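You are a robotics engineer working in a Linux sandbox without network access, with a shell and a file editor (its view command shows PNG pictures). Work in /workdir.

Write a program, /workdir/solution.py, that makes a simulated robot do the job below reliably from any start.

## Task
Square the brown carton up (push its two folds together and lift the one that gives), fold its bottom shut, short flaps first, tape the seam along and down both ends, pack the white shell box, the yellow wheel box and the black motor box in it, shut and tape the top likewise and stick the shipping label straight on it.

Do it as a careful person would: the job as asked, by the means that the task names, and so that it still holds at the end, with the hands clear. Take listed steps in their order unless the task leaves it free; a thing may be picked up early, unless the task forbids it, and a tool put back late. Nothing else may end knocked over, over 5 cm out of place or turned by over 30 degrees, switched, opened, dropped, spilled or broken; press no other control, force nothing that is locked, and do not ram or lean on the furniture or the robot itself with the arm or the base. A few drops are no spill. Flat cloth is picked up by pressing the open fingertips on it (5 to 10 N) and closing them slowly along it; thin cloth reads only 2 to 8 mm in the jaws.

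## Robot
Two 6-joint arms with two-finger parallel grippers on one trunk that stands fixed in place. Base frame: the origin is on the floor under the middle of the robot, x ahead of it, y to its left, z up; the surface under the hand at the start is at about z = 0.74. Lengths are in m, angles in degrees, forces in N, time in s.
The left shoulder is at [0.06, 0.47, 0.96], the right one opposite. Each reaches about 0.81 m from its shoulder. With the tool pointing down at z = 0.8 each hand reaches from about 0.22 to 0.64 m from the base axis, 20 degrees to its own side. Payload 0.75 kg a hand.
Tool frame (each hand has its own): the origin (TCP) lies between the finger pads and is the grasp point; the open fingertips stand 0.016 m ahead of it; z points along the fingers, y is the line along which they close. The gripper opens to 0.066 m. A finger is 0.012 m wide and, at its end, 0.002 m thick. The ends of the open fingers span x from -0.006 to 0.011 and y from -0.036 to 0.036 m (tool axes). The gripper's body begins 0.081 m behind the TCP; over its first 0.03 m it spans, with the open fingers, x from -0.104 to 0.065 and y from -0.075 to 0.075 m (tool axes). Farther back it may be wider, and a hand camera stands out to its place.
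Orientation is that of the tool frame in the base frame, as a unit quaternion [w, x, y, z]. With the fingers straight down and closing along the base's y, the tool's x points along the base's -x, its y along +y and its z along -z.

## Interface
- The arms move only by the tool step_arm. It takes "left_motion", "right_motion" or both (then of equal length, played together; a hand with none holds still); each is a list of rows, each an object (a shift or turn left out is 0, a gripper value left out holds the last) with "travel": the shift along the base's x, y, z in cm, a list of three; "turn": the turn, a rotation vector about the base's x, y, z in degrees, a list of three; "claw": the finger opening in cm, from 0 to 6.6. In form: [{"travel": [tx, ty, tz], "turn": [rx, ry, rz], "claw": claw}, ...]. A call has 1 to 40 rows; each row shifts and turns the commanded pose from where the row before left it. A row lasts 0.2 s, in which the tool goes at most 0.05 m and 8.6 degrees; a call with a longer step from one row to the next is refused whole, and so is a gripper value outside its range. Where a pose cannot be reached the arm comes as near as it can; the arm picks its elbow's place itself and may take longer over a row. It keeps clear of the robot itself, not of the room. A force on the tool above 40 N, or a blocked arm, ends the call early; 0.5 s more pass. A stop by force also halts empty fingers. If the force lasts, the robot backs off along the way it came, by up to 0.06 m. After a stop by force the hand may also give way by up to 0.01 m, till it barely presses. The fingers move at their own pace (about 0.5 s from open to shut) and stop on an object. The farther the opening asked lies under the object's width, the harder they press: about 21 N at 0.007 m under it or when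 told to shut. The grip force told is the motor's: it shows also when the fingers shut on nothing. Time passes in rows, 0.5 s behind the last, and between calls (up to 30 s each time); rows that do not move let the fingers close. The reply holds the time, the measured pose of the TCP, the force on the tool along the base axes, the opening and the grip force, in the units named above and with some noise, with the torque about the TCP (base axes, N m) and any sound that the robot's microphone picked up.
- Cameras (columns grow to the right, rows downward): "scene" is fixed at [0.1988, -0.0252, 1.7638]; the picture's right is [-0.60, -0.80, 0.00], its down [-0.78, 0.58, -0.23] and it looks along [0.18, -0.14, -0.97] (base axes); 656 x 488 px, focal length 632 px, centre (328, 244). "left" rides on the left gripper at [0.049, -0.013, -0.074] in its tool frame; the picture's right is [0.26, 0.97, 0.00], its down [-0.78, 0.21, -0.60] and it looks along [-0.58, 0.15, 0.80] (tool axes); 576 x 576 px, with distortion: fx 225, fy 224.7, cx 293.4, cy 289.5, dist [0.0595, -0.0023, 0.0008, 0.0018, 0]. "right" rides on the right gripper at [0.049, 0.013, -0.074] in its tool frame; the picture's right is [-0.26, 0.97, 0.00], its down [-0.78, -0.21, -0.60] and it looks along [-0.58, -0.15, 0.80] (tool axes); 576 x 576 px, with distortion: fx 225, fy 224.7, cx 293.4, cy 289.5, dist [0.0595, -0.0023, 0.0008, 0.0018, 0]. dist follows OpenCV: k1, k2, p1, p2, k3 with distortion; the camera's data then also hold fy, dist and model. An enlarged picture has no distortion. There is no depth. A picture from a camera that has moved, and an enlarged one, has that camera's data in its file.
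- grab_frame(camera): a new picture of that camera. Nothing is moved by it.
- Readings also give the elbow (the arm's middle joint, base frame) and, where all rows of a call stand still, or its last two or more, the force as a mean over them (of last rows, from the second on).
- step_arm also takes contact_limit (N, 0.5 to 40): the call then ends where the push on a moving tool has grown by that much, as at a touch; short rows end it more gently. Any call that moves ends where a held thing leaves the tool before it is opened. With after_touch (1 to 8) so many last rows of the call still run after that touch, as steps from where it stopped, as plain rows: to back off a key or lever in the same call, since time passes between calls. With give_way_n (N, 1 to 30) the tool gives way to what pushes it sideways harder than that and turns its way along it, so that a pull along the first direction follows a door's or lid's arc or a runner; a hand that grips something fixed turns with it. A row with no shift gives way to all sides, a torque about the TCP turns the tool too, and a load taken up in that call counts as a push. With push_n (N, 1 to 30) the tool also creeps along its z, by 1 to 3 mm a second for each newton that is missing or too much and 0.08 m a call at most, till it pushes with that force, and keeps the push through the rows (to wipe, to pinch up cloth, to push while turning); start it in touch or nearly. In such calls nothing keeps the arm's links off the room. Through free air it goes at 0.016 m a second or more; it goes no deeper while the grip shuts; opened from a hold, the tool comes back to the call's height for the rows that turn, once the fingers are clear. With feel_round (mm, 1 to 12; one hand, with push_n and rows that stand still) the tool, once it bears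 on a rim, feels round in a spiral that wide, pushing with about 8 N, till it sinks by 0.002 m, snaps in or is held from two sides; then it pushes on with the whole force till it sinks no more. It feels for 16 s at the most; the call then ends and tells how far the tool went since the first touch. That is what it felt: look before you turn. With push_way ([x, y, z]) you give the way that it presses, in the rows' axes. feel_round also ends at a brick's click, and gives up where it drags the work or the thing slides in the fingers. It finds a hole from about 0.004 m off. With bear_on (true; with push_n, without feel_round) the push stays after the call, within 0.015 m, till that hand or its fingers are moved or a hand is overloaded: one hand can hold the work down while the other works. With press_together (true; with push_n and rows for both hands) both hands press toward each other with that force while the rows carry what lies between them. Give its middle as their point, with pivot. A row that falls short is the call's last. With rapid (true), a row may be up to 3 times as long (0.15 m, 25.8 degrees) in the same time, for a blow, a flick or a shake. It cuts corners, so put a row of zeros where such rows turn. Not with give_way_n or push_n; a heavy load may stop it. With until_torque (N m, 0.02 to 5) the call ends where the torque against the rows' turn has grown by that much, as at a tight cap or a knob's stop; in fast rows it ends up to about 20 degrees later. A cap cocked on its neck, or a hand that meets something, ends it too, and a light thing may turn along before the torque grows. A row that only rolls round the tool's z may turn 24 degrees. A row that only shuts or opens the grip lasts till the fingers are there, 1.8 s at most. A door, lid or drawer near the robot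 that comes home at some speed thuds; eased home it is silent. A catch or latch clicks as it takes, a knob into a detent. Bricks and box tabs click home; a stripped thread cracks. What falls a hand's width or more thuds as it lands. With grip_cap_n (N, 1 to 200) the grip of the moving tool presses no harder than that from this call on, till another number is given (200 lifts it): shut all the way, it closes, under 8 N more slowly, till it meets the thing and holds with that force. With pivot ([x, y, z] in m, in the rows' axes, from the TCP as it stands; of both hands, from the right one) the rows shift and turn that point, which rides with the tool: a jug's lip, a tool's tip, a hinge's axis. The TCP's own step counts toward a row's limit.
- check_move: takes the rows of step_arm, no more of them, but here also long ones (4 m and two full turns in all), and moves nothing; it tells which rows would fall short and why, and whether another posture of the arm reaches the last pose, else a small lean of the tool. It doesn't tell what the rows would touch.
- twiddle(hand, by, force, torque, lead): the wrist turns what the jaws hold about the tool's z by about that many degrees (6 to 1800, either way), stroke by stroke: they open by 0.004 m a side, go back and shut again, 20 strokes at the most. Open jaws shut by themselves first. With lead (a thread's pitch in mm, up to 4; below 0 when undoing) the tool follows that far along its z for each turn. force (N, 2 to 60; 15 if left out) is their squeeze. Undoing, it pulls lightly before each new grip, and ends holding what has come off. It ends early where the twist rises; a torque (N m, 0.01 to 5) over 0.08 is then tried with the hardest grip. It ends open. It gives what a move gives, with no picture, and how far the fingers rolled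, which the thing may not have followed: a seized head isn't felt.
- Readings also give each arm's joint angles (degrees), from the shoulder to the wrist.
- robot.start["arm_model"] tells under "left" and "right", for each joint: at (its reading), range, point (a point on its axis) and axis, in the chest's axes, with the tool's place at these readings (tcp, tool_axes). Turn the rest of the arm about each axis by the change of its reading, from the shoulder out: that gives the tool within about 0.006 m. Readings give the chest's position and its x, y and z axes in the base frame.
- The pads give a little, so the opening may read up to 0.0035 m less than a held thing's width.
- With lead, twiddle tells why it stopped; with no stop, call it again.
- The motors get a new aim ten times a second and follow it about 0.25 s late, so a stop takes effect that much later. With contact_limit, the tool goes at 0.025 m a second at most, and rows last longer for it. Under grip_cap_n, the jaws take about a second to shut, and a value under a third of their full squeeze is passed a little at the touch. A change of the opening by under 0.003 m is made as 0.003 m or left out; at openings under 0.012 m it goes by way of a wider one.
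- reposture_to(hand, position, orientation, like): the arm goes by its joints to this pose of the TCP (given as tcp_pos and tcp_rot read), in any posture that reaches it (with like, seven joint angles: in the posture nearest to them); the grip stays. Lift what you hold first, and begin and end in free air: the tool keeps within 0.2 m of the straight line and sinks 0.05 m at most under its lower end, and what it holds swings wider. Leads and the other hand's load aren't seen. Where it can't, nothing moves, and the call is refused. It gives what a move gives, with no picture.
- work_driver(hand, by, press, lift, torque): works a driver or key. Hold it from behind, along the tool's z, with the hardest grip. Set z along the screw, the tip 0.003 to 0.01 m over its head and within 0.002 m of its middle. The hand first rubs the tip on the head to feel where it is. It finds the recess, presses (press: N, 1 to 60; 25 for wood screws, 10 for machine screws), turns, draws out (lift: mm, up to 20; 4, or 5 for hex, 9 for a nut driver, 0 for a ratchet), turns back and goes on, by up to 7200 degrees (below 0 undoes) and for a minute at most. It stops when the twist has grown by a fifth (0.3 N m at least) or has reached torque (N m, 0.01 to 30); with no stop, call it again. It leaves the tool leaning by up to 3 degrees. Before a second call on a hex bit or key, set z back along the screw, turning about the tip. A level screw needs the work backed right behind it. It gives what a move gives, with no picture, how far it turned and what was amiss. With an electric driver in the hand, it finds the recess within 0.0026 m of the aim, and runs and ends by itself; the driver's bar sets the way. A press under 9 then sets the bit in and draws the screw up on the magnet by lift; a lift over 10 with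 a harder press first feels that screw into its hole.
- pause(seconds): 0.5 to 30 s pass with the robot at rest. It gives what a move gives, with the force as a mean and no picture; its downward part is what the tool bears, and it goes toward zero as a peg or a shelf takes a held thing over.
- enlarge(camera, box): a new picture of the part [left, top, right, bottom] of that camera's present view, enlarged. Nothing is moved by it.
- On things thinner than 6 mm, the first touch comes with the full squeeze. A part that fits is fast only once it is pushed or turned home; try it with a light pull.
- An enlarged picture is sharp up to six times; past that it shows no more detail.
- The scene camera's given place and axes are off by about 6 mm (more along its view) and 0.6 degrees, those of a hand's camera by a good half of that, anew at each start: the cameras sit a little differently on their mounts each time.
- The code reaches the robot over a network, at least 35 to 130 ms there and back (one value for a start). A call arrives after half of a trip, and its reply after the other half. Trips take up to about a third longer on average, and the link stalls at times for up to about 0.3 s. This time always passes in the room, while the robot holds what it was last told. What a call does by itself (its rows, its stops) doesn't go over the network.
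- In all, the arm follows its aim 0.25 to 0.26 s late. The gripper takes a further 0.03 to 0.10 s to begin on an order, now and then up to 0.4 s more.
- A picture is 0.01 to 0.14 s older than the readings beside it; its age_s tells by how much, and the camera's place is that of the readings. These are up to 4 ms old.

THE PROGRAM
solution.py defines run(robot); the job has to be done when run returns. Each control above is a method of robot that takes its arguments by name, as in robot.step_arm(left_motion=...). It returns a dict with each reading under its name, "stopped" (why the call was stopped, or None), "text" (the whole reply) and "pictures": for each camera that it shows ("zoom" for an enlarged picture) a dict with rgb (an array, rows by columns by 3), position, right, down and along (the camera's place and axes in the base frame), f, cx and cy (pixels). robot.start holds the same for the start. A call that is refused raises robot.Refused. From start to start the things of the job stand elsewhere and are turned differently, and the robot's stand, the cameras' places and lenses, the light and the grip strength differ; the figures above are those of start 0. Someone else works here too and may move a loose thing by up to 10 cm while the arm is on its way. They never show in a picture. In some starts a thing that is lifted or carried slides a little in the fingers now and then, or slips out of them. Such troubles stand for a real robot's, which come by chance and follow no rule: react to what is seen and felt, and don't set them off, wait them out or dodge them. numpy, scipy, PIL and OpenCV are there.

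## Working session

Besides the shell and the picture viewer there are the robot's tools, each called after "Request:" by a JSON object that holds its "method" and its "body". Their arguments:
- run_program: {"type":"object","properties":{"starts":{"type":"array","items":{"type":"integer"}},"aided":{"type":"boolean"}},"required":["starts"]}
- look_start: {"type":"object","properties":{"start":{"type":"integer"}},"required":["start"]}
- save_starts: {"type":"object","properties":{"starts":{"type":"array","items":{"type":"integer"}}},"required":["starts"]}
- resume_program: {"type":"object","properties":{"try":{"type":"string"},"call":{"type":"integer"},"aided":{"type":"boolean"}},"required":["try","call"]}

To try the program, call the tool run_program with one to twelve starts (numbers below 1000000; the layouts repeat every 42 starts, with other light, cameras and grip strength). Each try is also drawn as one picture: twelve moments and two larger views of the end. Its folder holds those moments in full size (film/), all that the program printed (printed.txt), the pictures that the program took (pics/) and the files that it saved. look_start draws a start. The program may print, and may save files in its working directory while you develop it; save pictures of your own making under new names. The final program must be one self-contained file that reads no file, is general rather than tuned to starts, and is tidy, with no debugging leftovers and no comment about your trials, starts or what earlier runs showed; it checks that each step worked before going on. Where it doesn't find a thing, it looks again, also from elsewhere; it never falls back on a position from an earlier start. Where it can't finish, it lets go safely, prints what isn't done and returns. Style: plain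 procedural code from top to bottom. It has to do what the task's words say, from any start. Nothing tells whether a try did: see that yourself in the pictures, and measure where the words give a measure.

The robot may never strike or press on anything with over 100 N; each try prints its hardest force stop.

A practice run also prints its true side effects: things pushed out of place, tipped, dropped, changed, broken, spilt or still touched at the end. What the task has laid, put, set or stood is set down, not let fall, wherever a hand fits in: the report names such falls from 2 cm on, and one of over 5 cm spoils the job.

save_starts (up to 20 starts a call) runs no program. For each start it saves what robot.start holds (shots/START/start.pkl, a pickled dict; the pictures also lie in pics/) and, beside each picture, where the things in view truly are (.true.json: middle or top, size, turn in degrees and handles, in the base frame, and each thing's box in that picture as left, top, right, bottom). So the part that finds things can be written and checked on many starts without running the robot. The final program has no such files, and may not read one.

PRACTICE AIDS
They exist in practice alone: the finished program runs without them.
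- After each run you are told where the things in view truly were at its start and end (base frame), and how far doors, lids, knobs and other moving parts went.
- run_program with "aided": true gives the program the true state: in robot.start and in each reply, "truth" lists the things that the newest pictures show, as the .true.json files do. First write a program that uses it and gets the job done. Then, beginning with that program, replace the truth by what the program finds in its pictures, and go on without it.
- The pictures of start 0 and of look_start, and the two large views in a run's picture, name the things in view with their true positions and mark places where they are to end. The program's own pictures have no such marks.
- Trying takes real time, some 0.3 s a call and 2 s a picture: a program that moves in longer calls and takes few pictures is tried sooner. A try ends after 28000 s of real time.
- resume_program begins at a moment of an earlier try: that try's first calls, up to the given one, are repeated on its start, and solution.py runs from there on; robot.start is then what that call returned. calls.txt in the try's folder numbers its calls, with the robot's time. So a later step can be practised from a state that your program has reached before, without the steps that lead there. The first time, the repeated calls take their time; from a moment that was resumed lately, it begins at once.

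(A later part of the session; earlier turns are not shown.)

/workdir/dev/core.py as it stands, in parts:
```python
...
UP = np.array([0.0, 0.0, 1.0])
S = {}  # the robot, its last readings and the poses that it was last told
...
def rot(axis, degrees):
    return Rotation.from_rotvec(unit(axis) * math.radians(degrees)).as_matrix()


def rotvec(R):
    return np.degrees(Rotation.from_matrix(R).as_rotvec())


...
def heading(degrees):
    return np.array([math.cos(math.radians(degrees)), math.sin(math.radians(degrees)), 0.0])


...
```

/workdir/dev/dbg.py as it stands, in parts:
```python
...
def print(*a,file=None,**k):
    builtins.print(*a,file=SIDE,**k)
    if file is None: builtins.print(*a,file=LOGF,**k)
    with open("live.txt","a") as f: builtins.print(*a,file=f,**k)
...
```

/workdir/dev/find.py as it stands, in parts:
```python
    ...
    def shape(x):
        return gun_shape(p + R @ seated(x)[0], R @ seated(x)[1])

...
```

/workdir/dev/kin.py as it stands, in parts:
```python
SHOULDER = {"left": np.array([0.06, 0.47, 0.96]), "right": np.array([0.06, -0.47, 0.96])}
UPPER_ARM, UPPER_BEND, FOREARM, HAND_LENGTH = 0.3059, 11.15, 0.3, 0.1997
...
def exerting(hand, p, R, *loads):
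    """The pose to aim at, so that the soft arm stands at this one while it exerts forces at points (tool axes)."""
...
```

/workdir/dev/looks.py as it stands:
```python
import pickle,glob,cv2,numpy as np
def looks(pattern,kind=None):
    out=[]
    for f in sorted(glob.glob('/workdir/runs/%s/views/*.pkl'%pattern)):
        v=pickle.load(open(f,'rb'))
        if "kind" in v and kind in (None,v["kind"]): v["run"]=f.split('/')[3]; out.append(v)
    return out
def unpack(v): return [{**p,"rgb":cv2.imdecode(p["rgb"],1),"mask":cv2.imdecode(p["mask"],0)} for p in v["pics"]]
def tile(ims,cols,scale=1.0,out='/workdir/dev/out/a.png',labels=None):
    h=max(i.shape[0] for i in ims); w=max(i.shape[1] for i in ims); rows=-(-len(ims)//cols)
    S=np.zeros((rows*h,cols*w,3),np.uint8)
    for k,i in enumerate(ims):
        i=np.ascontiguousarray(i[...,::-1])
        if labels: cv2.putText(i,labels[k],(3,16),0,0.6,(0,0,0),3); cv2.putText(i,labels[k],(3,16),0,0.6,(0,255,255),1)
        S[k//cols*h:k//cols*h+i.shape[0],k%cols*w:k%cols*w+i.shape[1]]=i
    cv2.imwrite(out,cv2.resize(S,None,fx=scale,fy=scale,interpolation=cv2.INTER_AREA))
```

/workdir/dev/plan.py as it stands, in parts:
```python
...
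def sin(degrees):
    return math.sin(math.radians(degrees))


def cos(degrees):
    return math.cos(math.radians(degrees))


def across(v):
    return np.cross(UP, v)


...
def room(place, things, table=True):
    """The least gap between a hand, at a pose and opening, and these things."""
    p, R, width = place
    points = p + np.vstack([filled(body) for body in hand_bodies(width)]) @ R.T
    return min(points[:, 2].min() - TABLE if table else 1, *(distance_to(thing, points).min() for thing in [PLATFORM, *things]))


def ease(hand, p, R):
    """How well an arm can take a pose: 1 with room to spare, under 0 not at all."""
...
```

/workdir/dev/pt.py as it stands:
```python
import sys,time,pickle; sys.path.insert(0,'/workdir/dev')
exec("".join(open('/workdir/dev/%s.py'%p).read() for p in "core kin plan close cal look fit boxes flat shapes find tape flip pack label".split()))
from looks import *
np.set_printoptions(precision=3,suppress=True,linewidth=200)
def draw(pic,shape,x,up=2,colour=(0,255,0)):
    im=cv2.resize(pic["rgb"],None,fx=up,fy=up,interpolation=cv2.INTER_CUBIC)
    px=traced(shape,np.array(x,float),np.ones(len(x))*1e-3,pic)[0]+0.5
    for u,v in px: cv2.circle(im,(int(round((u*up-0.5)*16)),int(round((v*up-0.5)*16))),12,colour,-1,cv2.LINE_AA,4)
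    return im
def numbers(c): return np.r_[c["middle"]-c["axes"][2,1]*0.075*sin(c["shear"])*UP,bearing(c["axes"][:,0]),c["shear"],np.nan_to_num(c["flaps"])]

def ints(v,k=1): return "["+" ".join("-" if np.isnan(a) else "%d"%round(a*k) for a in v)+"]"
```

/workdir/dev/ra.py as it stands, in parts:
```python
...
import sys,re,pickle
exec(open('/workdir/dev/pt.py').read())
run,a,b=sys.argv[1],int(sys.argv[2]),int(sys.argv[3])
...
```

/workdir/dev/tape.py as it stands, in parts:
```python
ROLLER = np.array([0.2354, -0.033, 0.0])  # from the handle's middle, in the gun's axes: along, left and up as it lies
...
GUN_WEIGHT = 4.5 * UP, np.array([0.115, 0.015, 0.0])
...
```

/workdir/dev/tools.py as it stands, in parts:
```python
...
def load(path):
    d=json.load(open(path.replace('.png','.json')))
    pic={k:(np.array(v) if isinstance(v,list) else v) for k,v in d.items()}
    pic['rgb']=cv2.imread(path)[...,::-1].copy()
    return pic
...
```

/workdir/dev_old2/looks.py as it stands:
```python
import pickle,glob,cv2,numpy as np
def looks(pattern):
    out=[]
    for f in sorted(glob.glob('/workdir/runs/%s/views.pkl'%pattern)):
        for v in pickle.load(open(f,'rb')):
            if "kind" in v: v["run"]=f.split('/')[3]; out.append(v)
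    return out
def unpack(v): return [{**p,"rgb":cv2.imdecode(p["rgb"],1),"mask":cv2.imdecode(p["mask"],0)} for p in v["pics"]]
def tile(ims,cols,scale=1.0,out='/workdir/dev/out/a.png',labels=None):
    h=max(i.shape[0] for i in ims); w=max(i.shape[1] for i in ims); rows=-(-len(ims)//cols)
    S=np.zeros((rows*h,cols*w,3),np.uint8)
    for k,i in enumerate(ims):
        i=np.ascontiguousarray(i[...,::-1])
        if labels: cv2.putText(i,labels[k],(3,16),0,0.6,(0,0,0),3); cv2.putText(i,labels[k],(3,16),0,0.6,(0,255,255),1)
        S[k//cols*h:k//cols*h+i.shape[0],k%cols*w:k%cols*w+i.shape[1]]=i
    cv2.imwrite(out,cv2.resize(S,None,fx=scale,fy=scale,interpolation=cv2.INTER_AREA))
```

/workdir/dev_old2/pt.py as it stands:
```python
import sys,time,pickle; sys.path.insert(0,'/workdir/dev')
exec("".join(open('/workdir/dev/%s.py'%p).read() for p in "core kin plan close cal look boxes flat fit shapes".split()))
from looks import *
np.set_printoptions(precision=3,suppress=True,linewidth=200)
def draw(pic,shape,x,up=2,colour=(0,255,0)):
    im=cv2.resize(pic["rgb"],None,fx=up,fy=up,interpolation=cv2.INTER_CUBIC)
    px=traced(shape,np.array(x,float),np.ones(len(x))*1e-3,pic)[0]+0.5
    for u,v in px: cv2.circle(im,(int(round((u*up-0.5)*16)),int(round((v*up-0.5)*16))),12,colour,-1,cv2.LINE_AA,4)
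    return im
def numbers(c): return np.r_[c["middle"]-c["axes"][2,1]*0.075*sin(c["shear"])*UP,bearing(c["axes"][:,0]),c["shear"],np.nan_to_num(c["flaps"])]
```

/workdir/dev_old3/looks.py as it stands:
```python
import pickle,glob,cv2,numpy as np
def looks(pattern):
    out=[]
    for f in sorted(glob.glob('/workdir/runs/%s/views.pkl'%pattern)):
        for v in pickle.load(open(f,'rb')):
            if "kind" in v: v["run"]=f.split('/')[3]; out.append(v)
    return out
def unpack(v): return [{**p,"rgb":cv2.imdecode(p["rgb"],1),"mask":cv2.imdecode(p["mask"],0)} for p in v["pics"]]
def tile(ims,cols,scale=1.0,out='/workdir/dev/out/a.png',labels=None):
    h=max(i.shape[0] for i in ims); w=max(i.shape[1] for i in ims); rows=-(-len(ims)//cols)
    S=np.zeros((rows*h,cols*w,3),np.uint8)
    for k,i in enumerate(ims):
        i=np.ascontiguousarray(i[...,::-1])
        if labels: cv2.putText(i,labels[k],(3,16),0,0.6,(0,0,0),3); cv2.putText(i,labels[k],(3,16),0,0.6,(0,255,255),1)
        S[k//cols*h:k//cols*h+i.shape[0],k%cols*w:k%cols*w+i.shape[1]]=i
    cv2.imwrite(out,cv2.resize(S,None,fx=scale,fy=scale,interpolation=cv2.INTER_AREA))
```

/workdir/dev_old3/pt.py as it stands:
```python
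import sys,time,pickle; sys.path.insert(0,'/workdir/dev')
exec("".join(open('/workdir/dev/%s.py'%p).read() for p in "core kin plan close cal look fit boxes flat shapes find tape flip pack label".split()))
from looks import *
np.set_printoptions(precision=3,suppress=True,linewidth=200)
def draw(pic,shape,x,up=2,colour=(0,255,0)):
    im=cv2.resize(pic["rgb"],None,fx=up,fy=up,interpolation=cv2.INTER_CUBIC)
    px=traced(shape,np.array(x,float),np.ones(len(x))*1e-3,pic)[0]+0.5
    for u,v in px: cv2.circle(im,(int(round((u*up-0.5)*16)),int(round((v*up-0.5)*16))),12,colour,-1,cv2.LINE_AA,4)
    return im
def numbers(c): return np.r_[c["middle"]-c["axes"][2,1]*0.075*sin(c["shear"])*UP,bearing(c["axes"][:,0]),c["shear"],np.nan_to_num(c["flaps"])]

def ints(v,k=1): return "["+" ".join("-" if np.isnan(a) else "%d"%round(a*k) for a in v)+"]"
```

```bash
cd /workdir; awk '/^--- /{n=$2;k=$3} n>=716&&n<=726&&/^--- |right_tcp_pos|right_opening|stopped|heard|gripper_force.*[1-9]/{printf "%s%s", (/^---/?"\n":" "), $0}' runs/122_start16/texts.txt | sed 's/right_//g' | cut -c1-230; echo; awk '/^--- /{n=$2;k=$3} n>=876&&n<=891&&/^--- |right_tcp_pos|right_opening|stopped|heard/{printf "%s%s", (/^---/?"\n":" "), $0}' runs/122_start0/texts.txt | sed 's/right_//g' | cut -c1-230; echo; tail -22 runs/122_start16/side.txt | cut -c1-150; tail -12 runs/122_start0/side.txt | cut -c1-150;  python3 - <<'E'
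import cv2,glob,numpy as np
ims=[cv2.imread(sorted(glob.glob('/workdir/runs/%s/film/*'%r))[-1]) for r in ('122_start16','122_start0','121_start0')]
print(ims[0].shape); cv2.imwrite('/workdir/dev/out/a.png',np.hstack([cv2.resize(i,(640,int(640*i.shape[0]/i.shape[1]))) for i in ims]))
E
```

```text
--- 716 step_arm left_gripper_force: 0.1 tcp_pos: [0.301, -0.2469, 1.157] opening: 0.0217 gripper_force: 26.3
--- 717 step_arm left_gripper_force: 0.1 tcp_pos: [0.4555, -0.6106, 1.0972] opening: 0.0217 gripper_force: 26.9
--- 718 step_arm tcp_pos: [0.4576, -0.6128, 1.0842] opening: 0.0217 gripper_force: 26.4
--- 719 step_arm left_gripper_force: 0.1 tcp_pos: [0.4567, -0.6131, 1.0814] opening: 0.0217 gripper_force: 26.5
--- 720 step_arm left_gripper_force: 0.1 tcp_pos: [0.4541, -0.6146, 1.0826] opening: 0.0 gripper_force: 19.7 stopped in row 32 (right hand): the held thing left the tool; the commanded pose is now the measured one
--- 721 step_arm left_gripper_force: 0.1 tcp_pos: [0.4541, -0.6146, 1.0826] opening: 0.0 gripper_force: 19.2
--- 722 step_arm left_gripper_force: 0.1 tcp_pos: [0.4674, -0.6114, 0.9257] opening: 0.0 gripper_force: 19.2
--- 723 step_arm tcp_pos: [0.4665, -0.6112, 0.9256] opening: 0.0 gripper_force: 19.5
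--- 724 step_arm left_gripper_force: 0.1 tcp_pos: [0.4114, -0.6276, 0.8091] opening: 0.0 gripper_force: 19.3 stopped in row 17 (right hand): the force on the tool passed its limit at 43 N (the readings are from after the stop); th
--- 725 step_arm tcp_pos: [0.4114, -0.6277, 0.8093] opening: 0.0 gripper_force: 19.3
--- 726 step_arm left_gripper_force: 0.1 tcp_pos: [0.4115, -0.6281, 0.8095] opening: 0.0448


--- 876 step_arm tcp_pos: [0.3534, -0.5645, 0.8123] opening: 0.0502
--- 877 step_arm tcp_pos: [0.3513, -0.5636, 0.812] opening: 0.0502
--- 878 step_arm tcp_pos: [0.354, -0.5639, 0.7648] opening: 0.0502
--- 879 step_arm tcp_pos: [0.354, -0.5632, 0.7635] opening: 0.022
--- 880 step_arm tcp_pos: [0.3929, -0.5582, 0.8808] opening: 0.0 stopped in row 10 (right hand): the held thing left the tool; the commanded pose is now the measured one
--- 881 step_arm tcp_pos: [0.3929, -0.5583, 0.8807] opening: 0.0
--- 882 step_arm tcp_pos: [0.3929, -0.5583, 0.8806] opening: 0.0
--- 883 step_arm tcp_pos: [0.3515, -0.5675, 0.892] opening: 0.0502
--- 884 step_arm tcp_pos: [0.3531, -0.5638, 0.8828] opening: 0.0502
--- 885 step_arm tcp_pos: [0.3523, -0.5658, 0.8799] opening: 0.0502
--- 886 grab_frame
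--- 887 step_arm tcp_pos: [0.3592, -0.594, 0.813] opening: 0.0502
--- 888 step_arm tcp_pos: [0.3599, -0.5932, 0.8119] opening: 0.0502
--- 889 step_arm tcp_pos: [0.3579, -0.5923, 0.8131] opening: 0.0502
--- 890 step_arm tcp_pos: [0.3696, -0.5986, 0.7995] opening: 0.0505 stopped in row 4 (right hand): the force on the tool passed its limit at 49 N (the readings are from after the stop); the commanded pose is now the measured one
--- 891 step_arm tcp_pos: [0.3697, -0.5982, 0.7999] opening: 0.0502

     seen [-36 -1 13] true [-41 -1 15]
Taping broken off: the strip has torn.
  !! call 715 heard: snap
-20,100,0   715 est [-19 -120 116] o21.7 M [0] snap
   whole False
  !! call 720 stopped in row 32 (right hand): the held thing left the tool; the commanded pose is now the measured one
  !! call 724 stopped in row 17 (right hand): the force on the tool passed its limit at 43 N (the readings are from after the stop); the commanded pos
   gun [303 -756 764] 38 q0.52 err [39 -57 -5] 28.5 moved [-48 -120 0]
   std [371 -156 789] -41.2 th92 [90 90 91 90] q[36 23 23] err [3 -3 -3] -0.1 -0 [0 0 2 0]
   std [379 -156 790] -41.3 th91 [90 90 90 89] q[37 33] err [4 -4 -2] -0.4 -0 [0 0 1 -1]
## MARK shut call 765 t=1254.8
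   gun [299 -752 764] 36 q0.46 err [35 -53 -5] 26.1 moved [-4 4 0]
  !! call 770 stopped in row 4 (right hand): the force on the tool passed its limit at 53 N (the readings are from after the stop); the commanded pose
   gun [300 -751 765] 33 q0.49 err [31 -48 -4] 22.9 moved [0 1 0]
  !! call 782 stopped in row 4 (right hand): the force on the tool passed its limit at 50 N (the readings are from after the stop); the commanded pose
   gun [305 -754 764] 32 q0.49 err [29 -46 -5] 21.9 moved [5 -3 0]
  !! call 794 stopped in row 4 (right hand): the force on the tool passed its limit at 50 N (the readings are from after the stop); the commanded pose
SEARCH gun
   gun [283 -718 766] 10 q0.49 err [1 -4 -3] -0.4 moved [-21 36 1]
   std [375 -151 788] -42.0 th92 [90 90 90 90] q[37 24 23] err [3 -3 -3] -0.1 0 [0 0 2 0]
TROUBLE in seal2 the carton doesn't stay shut
## END call 819
## MARK shut call 871 t=1386.4
   gun [316 -570 768] 8 q0.62 err [11 6 -1] 0.4 moved [0 0 0]
  !! call 880 stopped in row 10 (right hand): the held thing left the tool; the commanded pose is now the measured one
   gun [321 -596 767] 4 q0.48 err [-4 42 -2] -16.7 moved [5 -25 0]
  !! call 890 stopped in row 4 (right hand): the force on the tool passed its limit at 49 N (the readings are from after the stop); the commanded pose
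   gun [338 -593 767] 2 q0.50 err [4 30 -2] -10.2 moved [17 2 0]
  !! call 900 stopped in row 4 (right hand): the force on the tool passed its limit at 50 N (the readings are from after the stop); the commanded pose
SEARCH gun
   gun [361 -628 769] 13 q0.53 err [12 4 0] 0.7 moved [23 -35 1]
   std [322 -170 792] -33.4 th89 [90 90 90 90] q[43 34 31] err [6 4 0] 0.6 -0 [0 0 1 -1]
TROUBLE in seal2 the carton doesn't stay shut
## END call 926
(400, 640, 3)
```

View /workdir/dev/out/a.png

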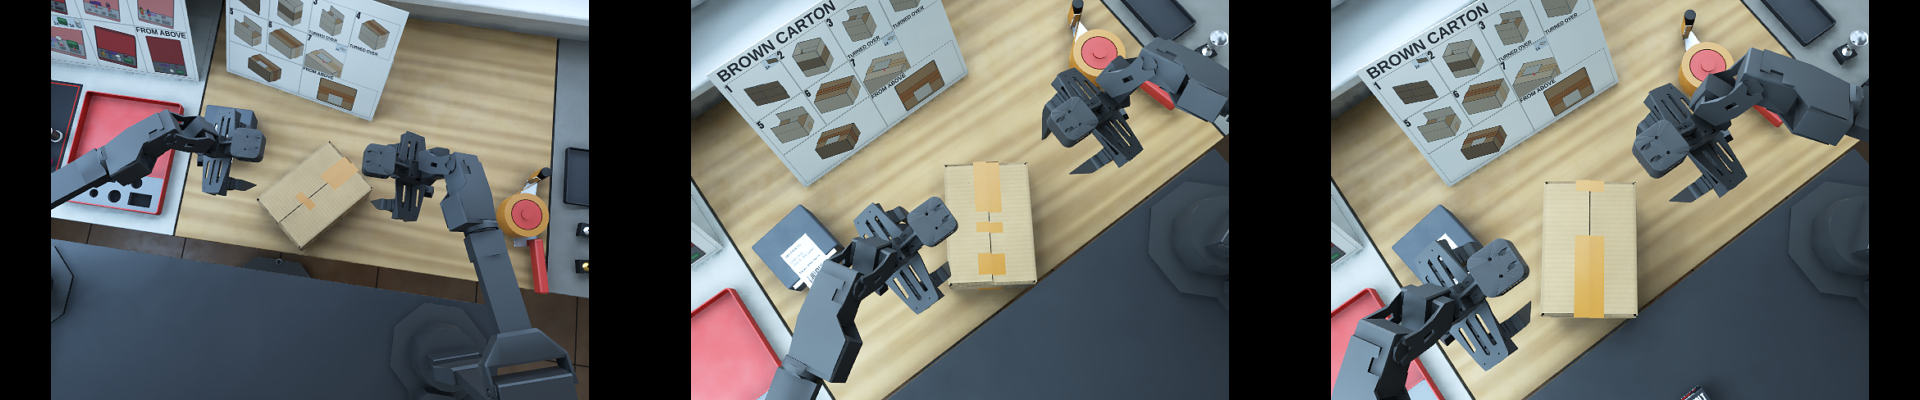

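```bash
cd /workdir; sed -n '1,/def look_at_carton/p' dev/find.py; cat dev/fit.py
```

```text
NEAR, WIDE = [0.004, 0.004, 0.002, 2], [0.009, 0.009, 0.002, 5]  # how far a guess may be off in place and bearing
HEIGHTS = {"feeder": 0.075, "gun": 0.029, "white": 0.034, "yellow": 0.015, "black": 0.018}  # of their middles, on the table
BEARINGS = {"feeder": range(-45, 46, 4), "gun": range(-30, 46, 4), "white": range(-90, 90, 4), "yellow": range(-90, 90, 5),
            "black": range(-90, 90, 6)}
LEFT_PART, RIGHT_PART = (np.array([0.43, 0.13, TABLE]), (0.27, 0.3)), (np.array([0.38, -0.4, TABLE]), (0.2, 0.36))
SURE = 0.3  # the least match at which a thing counts as seen


def clearest(shape, x, pics):
    return sorted(pics, key=lambda pic: -len(traced(shape, x, [], pic)[0]))[:5]


def locate(shape, centre, span, yaws, pics):
    """Where within that span of the centre a shape matches the pictures best, and how well."""
    guesses = candidates(shape, centre, span, yaws, pics)
    return max((fit(shape, x, NEAR, clearest(shape, x, pics)) for x in guesses), key=lambda found: found[1])


def refit(shape, guess, pics, spread=WIDE):
    return fit(shape, fit(shape, guess, spread, pics)[0], np.array(spread) * 0.4, pics)


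def accept(name, x, quality):
    if quality > SURE:
        S["things"].update(solids_of(name, x))
    return quality > SURE


def find(name, pics):
    """Measures where a thing lies, in the neighbourhood of its last known place; tells whether it is there."""
    shape, guess = shape_of(name), numbers_of(S["things"][name])
    x, quality = refit(shape, guess, pics)
    if quality < SURE + 0.08:
        yaws = guess[3] + np.array(BEARINGS.get(name, range(-30, 31, 4)))
        x, quality = max((x, quality), locate(shape, guess[:3], (0.12, 0.12), yaws, pics), key=lambda found: found[1])
    return accept(name, x, quality)


def look_over(target, turn):
    """Pictures of a part of the table, from above and from three sides."""
    hand, side = ("left", 130) if target[1] > -0.1 else ("right", -130)
    rest(*HANDS)
    return [sight("scene")] + [look(target, 0.38, 28, 1.08, **{hand: side + turn + step})[0] for step in (-60, 0, 60)]


def search(name, pics=None):
    """Looks for a thing all over its part of the table, and again from elsewhere till it is found."""
    centre, span = RIGHT_PART if name == "gun" else LEFT_PART
    for offset, turn in ((0, 0), (0.14, 30), (-0.14, -30), (0, 60)):
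        pics = pics or look_over(centre + offset * heading(90), turn)
        if accept(name, *locate(shape_of(name), centre + HEIGHTS[name] * UP, span, BEARINGS[name], pics)):
            return
        pics = None
    raise Trouble(f"the {name} can't be found")


def fit_carton(guess, pics):
    """The carton's state, near a guess of it, that matches the pictures best; and how well it does."""
    shape, spread = carton_shape(guess), np.array([0.018, 0.018, 0.003, 6, 5, *np.where(guess["flaps"] < 89, 7, 2)])
    if guess["shear"] < 10:
        spread[4:] = 1
    x, quality = refit(shape, carton_numbers(guess), clearest(shape, carton_numbers(guess), pics), spread)
    return carton_from(x, guess["lying"], guess["far"]), quality


def find_carton(guesses, pics, span=(0.12, 0.12)):
    """Measures how the carton stands, which one of the guesses tells roughly, likeliest first; tells whether it was found."""
    doubts = [0] + [0.03] * len(guesses[1:])
    found = [(*fit_carton(guess, pics), doubt) for guess, doubt in zip(guesses, doubts)]
    sure = 0.32 if min(guess["shear"] for guess in guesses) < 10 else 0.255
    for guess, doubt in zip(guesses, doubts):
        if max(quality - doubt for _, quality, doubt in found) < sure + 0.04:
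            numbers = carton_numbers(guess)
            x, _ = locate(carton_shape(guess), numbers[:3], span, numbers[3] + np.arange(-42, 43, 3), pics)
            found.append((*fit_carton(carton_from(np.r_[x, numbers[4:]], guess["lying"], guess["far"]), pics), doubt))
    carton, quality, _ = max(found, key=lambda one: one[1] - one[2])
    if quality > sure:
        S["carton"] = carton
    return quality > sure


def look_at_carton(carton, turn, hands=HANDS):


TURNS = 12  # directions in which edges are told apart
CUBE_EDGES = np.array([(i, i | bit) for i in range(8) for bit in (1, 2, 4) if not i & bit])
PLAIN = 51  # of 255: what a place without an edge scores on the whole
DICE = np.random.default_rng(0)


def corners(thing):
    return thing["centre"] + block(*[(-half, half) for half in thing["size"] / 2]) @ thing["axes"].T


def wired(solids, behind=()):
    """A shape: the edges of these solids, and the bodies that may hide them."""
    bodies = np.array([corners(thing) for thing in solids])
    return bodies[:, CUBE_EDGES].reshape(-1, 2, 3), np.array([*bodies, *behind])


def hidden(eye, points, bodies):
    sides = bodies[:, [1, 2, 4]] - bodies[:, :1]
    inverse, margin = np.linalg.inv(sides), 0.0004 / np.linalg.norm(sides, axis=2)
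    start = np.einsum("ni,nij->nj", eye - bodies[:, 0], inverse)
    way = np.float32(inverse.transpose(2, 0, 1)) @ np.float32(points - eye).T + 1e-9
    one, two = [np.float32(face - start).T[..., None] / way for face in (margin, 1 - margin)]
    enter, leave = np.minimum(one, two).max(0), np.maximum(one, two).min(0)
    return ((enter < np.minimum(leave, 1)) & (leave > 0)).any(0)


def edge_maps(pic):
    """How much each pixel looks like a straight edge, for each direction: sharp, and blurred in two steps."""
    if "edges" not in pic:
        light = np.log(pic["rgb"].astype(np.float32) + 15) @ np.complex64([0.3 + 0.8j, 0.5 + 0.4j, 0.2 - 1.2j])
        waves = fft.fft2(np.pad(light, 12, "edge"))
        v, u = np.meshgrid(*[np.float32(2 * np.pi * fft.fftfreq(n)) for n in waves.shape], indexing="ij", sparse=True)
        steps = []
        for angle in np.arange(TURNS) * 180 / TURNS:
            along, aside = u * cos(angle) + v * sin(angle), v * cos(angle) - u * sin(angle)
            kernel = aside * np.exp(-0.5 * np.minimum((3.2 * along) ** 2 + (0.85 * aside) ** 2, 30))
            steps.append(np.abs(fft.ifft2(waves * kernel))[12:-12, 12:-12])
        around = np.sqrt(cv2.GaussianBlur(sum(step ** 2 for step in steps) / TURNS, (0, 0), 2.5) + 0.004 ** 2)
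        free = cv2.erode(pic["mask"], np.ones((5, 5), np.uint8)) > 0
        sharp = np.vstack([np.uint8(np.where(free, np.minimum(85 * step / around, 255), PLAIN)) for step in steps])
        pic["edges"] = [sharp] + [cv2.GaussianBlur(sharp, (0, 0), blur) for blur in (1.2, 2.5)]
    return pic["edges"]


def traced(shape, x, spread, pic):
    """Pixels along the shape's visible edges, how they move with its numbers, and where their direction's map begins."""
    edges, bodies = shape(x)
    lengths = np.linalg.norm(np.diff(project(pic, edges), axis=1)[:, 0], axis=1)
    counts = np.where(np.linalg.norm(edges[:, 1] - edges[:, 0], axis=1) > 0.00355, np.minimum(lengths / 5 + 1, 60), 0).astype(int)
    which = np.repeat(np.arange(len(edges)), counts)
    share = ((np.arange(len(which)) - (np.cumsum(counts) - counts)[which] + 0.5) / counts[which])[:, None]

    def points(edges, onward=0.0):
        return edges[which, 0] + (share + onward) * (edges[which, 1] - edges[which, 0])

    pixels, (height, width) = project(pic, points(edges)), pic["mask"].shape
    seen = ((pixels > 2) & (pixels < [width - 2, height - 2])).all(1)
    seen[seen] = pic["mask"][tuple(pixels[seen, ::-1].astype(int).T)] > 0
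    seen[seen] = ~hidden(pic["position"], points(edges)[seen], bodies)
    which, share, pixels = which[seen], share[seen], pixels[seen]
    slopes = np.zeros((len(spread), *pixels.shape))
    for k, step in enumerate(np.diag(spread)):
        slopes[k] = (project(pic, points(shape(x + 0.1 * step)[0])) - pixels) / 0.1
    du, dv = (project(pic, points(edges, 0.01)) - pixels).T
    return pixels - 0.5, slopes, np.round(np.arctan2(dv, du) / np.pi * TURNS) % TURNS * height


def agreement(trace, pic, blur, steps):
    """For each step in the shape's numbers: how much of an edge there is at the traced pixels in all."""
    pixels, slopes, first_row = trace
    if not len(pixels):
        return np.zeros(len(steps))
    u, v = [np.float32(pixels[:, k]) + np.float32(steps) @ np.float32(slopes[..., k]) for k in (0, 1)]
    v = np.float32(first_row) + np.clip(v, 0, len(pic["mask"]) - 1)
    found = cv2.remap(edge_maps(pic)[blur], u, v, cv2.INTER_LINEAR, borderValue=PLAIN)
    return (found.sum(1, dtype=float) - PLAIN * len(pixels)) / 255


def fit(shape, guess, spread, pics):
    """The numbers, near the guess, with which a shape's edges match the pictures best; and how well they do, up to 1."""
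    guess, spread = np.array(guess, float), np.array(spread, float)
    x = guess
    for scale, blur in ((1, 2), (0.4, 1), (0.15, 0)):
        traces = [traced(shape, x, spread, pic) for pic in pics]
        count = sum(len(trace[0]) for trace in traces) + 20

        def worth(steps):
            found = sum(agreement(trace, pic, blur, steps) for trace, pic in zip(traces, pics))
            return found / count - 0.002 * np.sum((steps + (x - guess) / spread) ** 2, axis=1)

        steps = DICE.normal(size=(1500 if scale == 1 else 200, len(x))) * scale
        steps[0] = 0
        for shrink in 0.6 ** np.arange(1, 9):
            best = steps[np.argsort(-worth(steps))[:20]]
            mixed = DICE.choice(best[:8], 200) + 0.6 * (DICE.choice(best, 200) - DICE.choice(best, 200))
            jumps = DICE.normal(size=mixed.shape) * scale * np.where(DICE.random(mixed.shape) < 0.7 / len(x), 1, 0.2 * shrink)
            steps = np.vstack([best, mixed + jumps])
        quality, x = worth(best[:1])[0], x + best[0] * spread
    return x, quality


def match(shape, x, pics, blur=0):
    """How much of an edge the pictures show along a shape's visible edges, and at how many pixels it was looked for."""
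    traces = [traced(shape, x, [], pic) for pic in pics]
    return sum(agreement(trace, pic, blur, np.zeros((1, 0)))[0] for trace, pic in zip(traces, pics)), sum(len(t[0]) for t in traces)


def plan_view(pics, centre, span):
    """The pictures laid over each other, as seen from far above; what lies at the centre's height is sharp."""
    size = np.round(np.array(span) / 0.001).astype(int)
    plan = {"position": centre + 100 * UP, "right": heading(0), "down": heading(-90), "along": -UP, "f": 100 / 0.002,
            "cx": size[0] / 2, "cy": size[1] / 2}
    points = on_level(plan, np.stack(np.meshgrid(*map(np.arange, size)), -1) + 0.5, centre[2])
    total, weights = 0, 0.001
    for pic in pics:
        pixels, offset = np.float32(project(pic, points) - 0.5), pic["position"] - points
        free = cv2.erode(cv2.remap(pic["mask"], pixels, None, cv2.INTER_NEAREST), np.ones((9, 9), np.uint8))
        weight = cv2.blur(free, (9, 9)) * np.sqrt(pic["f"]) * np.maximum(offset[..., 2], 0) ** 2 / np.linalg.norm(offset, axis=-1) ** 3
        total, weights = total + weight[..., None] * cv2.remap(pic["rgb"], pixels, None, cv2.INTER_LINEAR), weights + weight
    return {**plan, "rgb": total / weights[..., None], "mask": np.uint8(weights > 500)}


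def candidates(shape, centre, span, yaws, pics):
    """The likeliest places and bearings of a shape within this span of the centre."""
    points = shape([*centre, 0])[0].reshape(-1, 3)
    margin = np.linalg.norm((points - centre)[:, :2], axis=1).max()
    plan = plan_view(pics, level(centre, points[:, 2].max() - 0.002), np.add(span, margin))
    steps = np.array(list(itertools.product(*[np.arange(-half, half, 0.004) for half in span])))
    scores = []
    for yaw in yaws:
        pixels, slopes, rows = traced(lambda xy: shape([*xy, centre[2], yaw]), centre[:2], [1, 1], plan)
        lengthwise = rows == round(-yaw / 180 * TURNS) % TURNS * len(plan["mask"])
        means = [agreement((pixels[part], slopes[:, part], rows[part]), plan, 1, steps) / (part.sum() + 1) for part in (lengthwise, ~lengthwise)]
        scores.append(np.minimum(*means) + 0.25 * sum(means))
    scores = np.array(scores)
    best, found = scores.max(0), []
    for _ in range(5):
        k = best.argmax()
        found.append([*(centre[:2] + steps[k]), centre[2], yaws[scores[:, k].argmax()]])
        best[np.linalg.norm(steps - steps[k], axis=1) < 0.015] = -1
    return found
```

```bash
cd /workdir; cat dev/boxes.py dev/pack.py
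```

```text
BOX_SIZES = {"white": np.array([0.16, 0.05, 0.068]), "yellow": np.array([0.112, 0.032, 0.03]),
             "black": np.array([0.058, 0.042, 0.036])}
PARKING = {"white": (-0.083, 0.0), "yellow": (0.006, 0.045), "black": (0.006, -0.065)}  # on the platform, where both arms reach
GENTLE = 7  # the white box is crushed by a full grip


def holds(box):
    """Ways to take a box by its sides, the plainest first: what each costs, and the tool's place and axes in the box's axes."""
    length, _, height = box["size"]
    depth, off_centre = (0.022, 0.015) if height > 0.05 else (0.016, length / 2 - 0.018)
    found = []
    for tilt, lean, along, roll in itertools.product((0, 8, -8, 16, -16, 24, -24, 35, -35, 46, -46), (0, 10, -10, 18, -18),
                                                     (0, off_centre, -off_centre), (0, 180)):
        R = rot([1, 0, 0], lean) @ slant(0, tilt, roll)
        found.append((abs(tilt) / 100 + abs(lean) / 30 + 0.3 * (along != 0), [along, 0, height / 2 - depth] - R @ TIP, R))
    return sorted(found, key=lambda hold: hold[0])


def held_at(box, hold):
    return box["centre"] + box["axes"] @ hold[1], box["axes"] @ hold[2]


def jaws_for(box, spare):
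    return min(box["size"][1] + spare, 0.066)


def plan_move(name, goals, hands=HANDS, obstacles=()):
    """The hand and hold that suit best for taking a box to one of these goals."""
    box, around = S["things"][name], others(name)
    best, most = None, -9.0

    def worth(hand, where, hold, spare, things, gap):
        p, R = held_at(where, hold)
        easy = min(ease(hand, p, R), ease(hand, p + 0.07 * UP, R))
        return easy if easy < 0 else min(easy, room((p, R, jaws_for(box, spare)), things) / gap)

    for hold, hand in itertools.product(holds(box), hands):
        if most >= 1 - hold[0]:
            break
        first = worth(hand, box, hold, 0.024, around, 0.01)
        for goal in goals if first > max(0, most + hold[0]) else []:
            both_ends = min(first, worth(hand, goal, hold, 0.012, around + list(obstacles), 0.006))
            if both_ends > max(0, most + hold[0]):
                best, most = (hand, hold, goal), both_ends - hold[0]
    return best


def take_box(name, goals, **options):
    """Grips and lifts a box; tells the hand, the hold and the goal, or None."""
    for _ in range(4):
        plan = plan_move(name, goals, **options)
        if plan is None:
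            return None
        hand, hold, goal = plan
        box = S["things"][name]
        p, R = held_at(box, hold)
        rest(*[other for other in HANDS if other != hand])
        travel({hand: (p + 0.07 * UP, R, jaws_for(box, 0.024))})
        if not find(name, [sight(hand)]):
            return None
        seen = S["things"][name]
        if np.linalg.norm(seen["centre"] - box["centre"]) > 0.015 or seen["axes"][:, 0] @ box["axes"][:, 0] < cos(9):
            continue
        p, R = held_at(seen, hold)
        follow({hand: [(p + 0.045 * UP, R), (p, R)]}, speed=0.1)
        if abs(miss(hand)[2]) < 0.007:
            settle(hand)
            if abs(grip(hand, 0.0, grip_cap_n=GENTLE) - box["size"][1]) < 0.005:
                shift(hand, 0.03 * UP, speed=0.08)
                return plan
        grip(hand, 0.066)
        shift(hand, 0.08 * UP)
    return None


def put_box(name, hand, hold, goal, height):
    """Carries the box in the hand to its goal and sets it down; tells whether it was still there."""
    p, R = held_at(goal, hold)
    width = goal["size"][1]
    travel({hand: (p + 0.06 * UP, R)}, height)
    there = opening(hand) > width - 0.008
    if there:
        go(hand, p - 0.002 * UP, speed=0.07)
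        S["things"][name] = goal
    grip(hand, jaws_for(goal, 0.014), grip_cap_n=200)
    shift(hand, 0.06 * UP, speed=0.1)
    return there


FLOOR = TABLE + 0.008  # of the upright carton
BERTHS = {"black": (0.057, 0.03, 14), "yellow": (-0.043, 0.033, 14), "white": (0.0, -0.023, -8)}  # along, aside, lean


def astride(rim, seam, finger, *stages):
    """Both hands astride the long flaps, with the tip of the outer (1) or inner (-1) finger so far out and up from the crease."""
    ways = {}
    for hand, out, R in (("left", across(seam), slant(bearing(seam), 32)), ("right", -across(seam), slant(bearing(-seam), 30, 180))):
        ways[hand] = [fingertip(rim - 0.025 * seam + (WIDTH + aside) * out + up * UP, R, finger * out, width) for aside, up, width in stages]
    return ways


def spread_flaps(rim, seam):
    """Bends both long flaps outward at once, to make room for the hand."""
    def arc(*angles):
        return astride(rim, seam, -1, *[(0.06 * sin(angle), 0.06 * cos(angle), 0.044) for angle in angles])

    travel({hand: lifted(way[0], 0.035 * UP) for hand, way in arc(-12).items()}, rim[2] + 0.13)
    follow(arc(-12, 0, 20, 40, 60, 80, 100), speed=0.08)
    follow({hand: way + [lifted(way[-1], 0.06 * UP)] for hand, way in arc(70, 45, 30).items()})


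def raise_flaps(rim, seam):
    """Brings the long flaps upright again."""
    def ways(*stages):
        return astride(rim, seam, 1, *stages)

    travel({hand: way[0] for hand, way in ways((0.076, 0.09, 0.066)).items()}, rim[2] + 0.13)
    follow(ways((0.076, 0.033, 0.066), (0.05, 0.043, 0.06), (0.028, 0.054, 0.048), (0.005, 0.06, 0.036)), speed=0.08)
    lead(ways(*[(-0.014, 0.06, 0.03)] * 3), speed=0.08)
    untrim(*HANDS)
    follow(ways((0.014, 0.062, 0.03), (0.014, 0.12, 0.03)))


def boards(rim, seam, spread):
    """The walls and top flaps of the open carton, thickened outward."""
    parts = []
    for out, half, length, angle in ((seam, LENGTH, 0.15, -3), (-seam, LENGTH, 0.15, -3),
                                     (across(seam), WIDTH, 0.22, spread), (-across(seam), WIDTH, 0.22, spread)):
        wall = np.column_stack([across(out), -out, UP])
        flap = rot(across(out), angle) @ wall
        parts += [solid(rim + half * out + axes @ [0, -0.03, up], axes, (length, 0.0635, height))
                  for axes, up, height in ((wall, -0.05, 0.1), (flap, 0.038, 0.076))]
    return parts


def berths(name, rim, seam):
    """How a box is to land in the carton, either way round; it leans a little, which keeps the hand off the side wall."""
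    along, aside, lean = BERTHS[name]
    size = BOX_SIZES[name]
    centre = level(rim + along * seam + aside * across(seam), FLOOR + (size[2] * cos(lean) + size[1] * abs(sin(lean))) / 2)
    return [solid(centre, rot(seam, lean) @ rot(UP, bearing(seam) + turn), size) for turn in (0, 180)]
```

```bash
cd /workdir; cp -r dev dev_old4 2>/dev/null; rm -rf dev_old4/out; python3 - <<'E'
exec(open('/workdir/dev/pt.py').read())
flipped=lambda h:False
log={n:k for n,_,_,k in pickle.load(open('/workdir/runs/122_start32/aims.pkl','rb'))}
S.update(pickle.loads(log[264])); print(S["gun"][0],rotvec(S["gun"][1]@(rot([0,1,0],-46)@rot([1,0,0],180)).T))
def rolling(rim, seam, x, height, pitch, slew=0,lean=0):
    handle, axes = S["gun"]
    side, roller = across(seam), handle + axes @ ROLLER
    head = -sin(pitch) * seam - cos(pitch) * UP
    R = rot(seam,lean)@rot(UP,slew)@np.column_stack([head, np.cross(head, side), -side]) @ axes.T
    return exerting("right", rim + x * seam + height * UP - R @ roller, R,(GUN_WEIGHT[0], handle + axes @ GUN_WEIGHT[1]))
def span(p,R): return np.linalg.norm(p - HAND_LENGTH * R[:, 2] - SHOULDER["right"])
for c in ((368,-145,-35.4,917),(371,-143,-38.4,917),(372,-138,-43,917),(366,-154,-42,841),(380,-130,-36,841)):
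    rim=np.array([c[0],c[1],c[3]])/1e3; seam=heading(c[2])
    print(c,"far", [[int(1e3*span(*rolling(rim,seam,0.14,-0.05,pi,sl))) for sl in (0,-5,-10)] for pi in (58,50,42)])
for c in ((368,-145,-35.4,917),(372,-138,-43,917),(366,-154,-42,841),(380,-130,-36,841),(364,-145,-44,841),(385,-150,-44,841)):
    rim=np.array([c[0],c[1],c[3]])/1e3; seam=heading(c[2])
    print(c,"near")
    for sl,le in ((0,0),(8,0),(-8,0),(0,10),(0,-10)):
        print("   slew",sl,"lean",le,["%d: %.2f %d"%(pi,ease("right",*rolling(rim,seam,-0.13,-0.05,pi,sl,le)),1e3*room((*rolling(rim,seam,-0.13,-0.05,pi,sl,le),0.022),[])) for pi in (-94,-86,-78,-70)])
E
```

```text
[-0.014  0.002 -0.033] [ 1.084 -0.441 -0.637]
(368, -145, -35.4, 917) far [[609, 585, 561], [595, 572, 548], [579, 557, 535]]
(371, -143, -38.4, 917) far [[594, 570, 545], [580, 557, 533], [565, 543, 521]]
(372, -138, -43, 917) far [[566, 541, 515], [553, 529, 504], [539, 517, 494]]
(366, -154, -42, 841) far [[566, 541, 515], [546, 522, 498], [526, 503, 480]]
(380, -130, -36, 841) far [[614, 590, 564], [595, 571, 547], [574, 551, 528]]
(368, -145, -35.4, 917) near
   slew 0 lean 0 ['-94: 0.45 -20', '-86: 0.92 16', '-78: 1.00 51', '-70: 1.00 84']
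   slew 8 lean 0 ['-94: 0.90 -20', '-86: 1.00 16', '-78: 1.00 50', '-70: 1.00 84']
   slew -8 lean 0 ['-94: -0.13 -19', '-86: 0.35 17', '-78: 0.84 51', '-70: 1.00 85']
   slew 0 lean 10 ['-94: 0.25 -29', '-86: 0.79 6', '-78: 1.00 41', '-70: 1.00 75']
   slew 0 lean -10 ['-94: 0.61 -13', '-86: 0.98 23', '-78: 1.00 59', '-70: 1.00 93']
(372, -138, -43, 917) near
   slew 0 lean 0 ['-94: -0.42 -18', '-86: 0.09 17', '-78: 0.60 52', '-70: 1.00 85']
   slew 8 lean 0 ['-94: 0.30 -19', '-86: 0.76 17', '-78: 1.00 51', '-70: 1.00 85']
   slew -8 lean 0 ['-94: -1.00 -26', '-86: -1.00 9', '-78: -0.69 52', '-70: 0.05 86']
   slew 0 lean 10 ['-94: -0.64 -28', '-86: 0.01 7', '-78: 0.61 42', '-70: 1.00 76']
   slew 0 lean -10 ['-94: -0.27 -12', '-86: 0.09 24', '-78: 0.38 60', '-70: 0.51 94']
(366, -154, -42, 841) near
   slew 0 lean 0 ['-94: -0.82 -29', '-86: -0.22 -21', '-78: 0.36 -24', '-70: 0.91 9']
   slew 8 lean 0 ['-94: -0.21 -29', '-86: 0.32 -21', '-78: 0.85 -25', '-70: 1.00 8']
   slew -8 lean 0 ['-94: -1.00 -29', '-86: -1.30 -20', '-78: -0.35 -24', '-70: 0.34 9']
   slew 0 lean 10 ['-94: -1.10 -29', '-86: -0.37 -29', '-78: 0.28 -29', '-70: 0.89 0']
   slew 0 lean -10 ['-94: -0.61 -29', '-86: -0.14 -16', '-78: 0.34 -15', '-70: 0.82 17']
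(380, -130, -36, 841) near
   slew 0 lean 0 ['-94: -0.49 -29', '-86: 0.06 -21', '-78: 0.61 -24', '-70: 1.00 9']
   slew 8 lean 0 ['-94: 0.01 -29', '-86: 0.54 -22', '-78: 1.00 -25', '-70: 1.00 8']
   slew -8 lean 0 ['-94: -1.44 -29', '-86: -0.64 -20', '-78: 0.01 -24', '-70: 0.61 9']
   slew 0 lean 10 ['-94: -0.74 -29', '-86: -0.09 -29', '-78: 0.52 -29', '-70: 1.00 0']
   slew 0 lean -10 ['-94: -0.29 -29', '-86: 0.16 -16', '-78: 0.60 -15', '-70: 1.00 17']
(364, -145, -44, 841) near
   slew 0 lean 0 ['-94: -1.43 -29', '-86: -0.63 -20', '-78: 0.02 -24', '-70: 0.61 9']
   slew 8 lean 0 ['-94: -0.49 -29', '-86: 0.06 -21', '-78: 0.61 -24', '-70: 1.00 9']
   slew -8 lean 0 ['-94: -1.00 -29', '-86: -1.00 -28', '-78: -1.00 -29', '-70: -0.12 10']
   slew 0 lean 10 ['-94: -1.00 -29', '-86: -0.78 -29', '-78: -0.03 -29', '-70: 0.62 0']
   slew 0 lean -10 ['-94: -1.16 -29', '-86: -0.59 -15', '-78: -0.05 -15', '-70: 0.47 18']
(385, -150, -44, 841) near
   slew 0 lean 0 ['-94: -1.11 -29', '-86: -0.44 -20', '-78: 0.16 -24', '-70: 0.74 9']
   slew 8 lean 0 ['-94: -0.36 -29', '-86: 0.18 -21', '-78: 0.72 -24', '-70: 1.00 8']
   slew -8 lean 0 ['-94: -1.00 -29', '-86: -1.00 -28', '-78: -0.79 -23', '-70: 0.06 10']
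   slew 0 lean 10 ['-94: -1.45 -29', '-86: -0.59 -29', '-78: 0.10 -29', '-70: 0.74 0']
   slew 0 lean -10 ['-94: -0.89 -29', '-86: -0.38 -16', '-78: 0.12 -15', '-70: 0.60 18']
```

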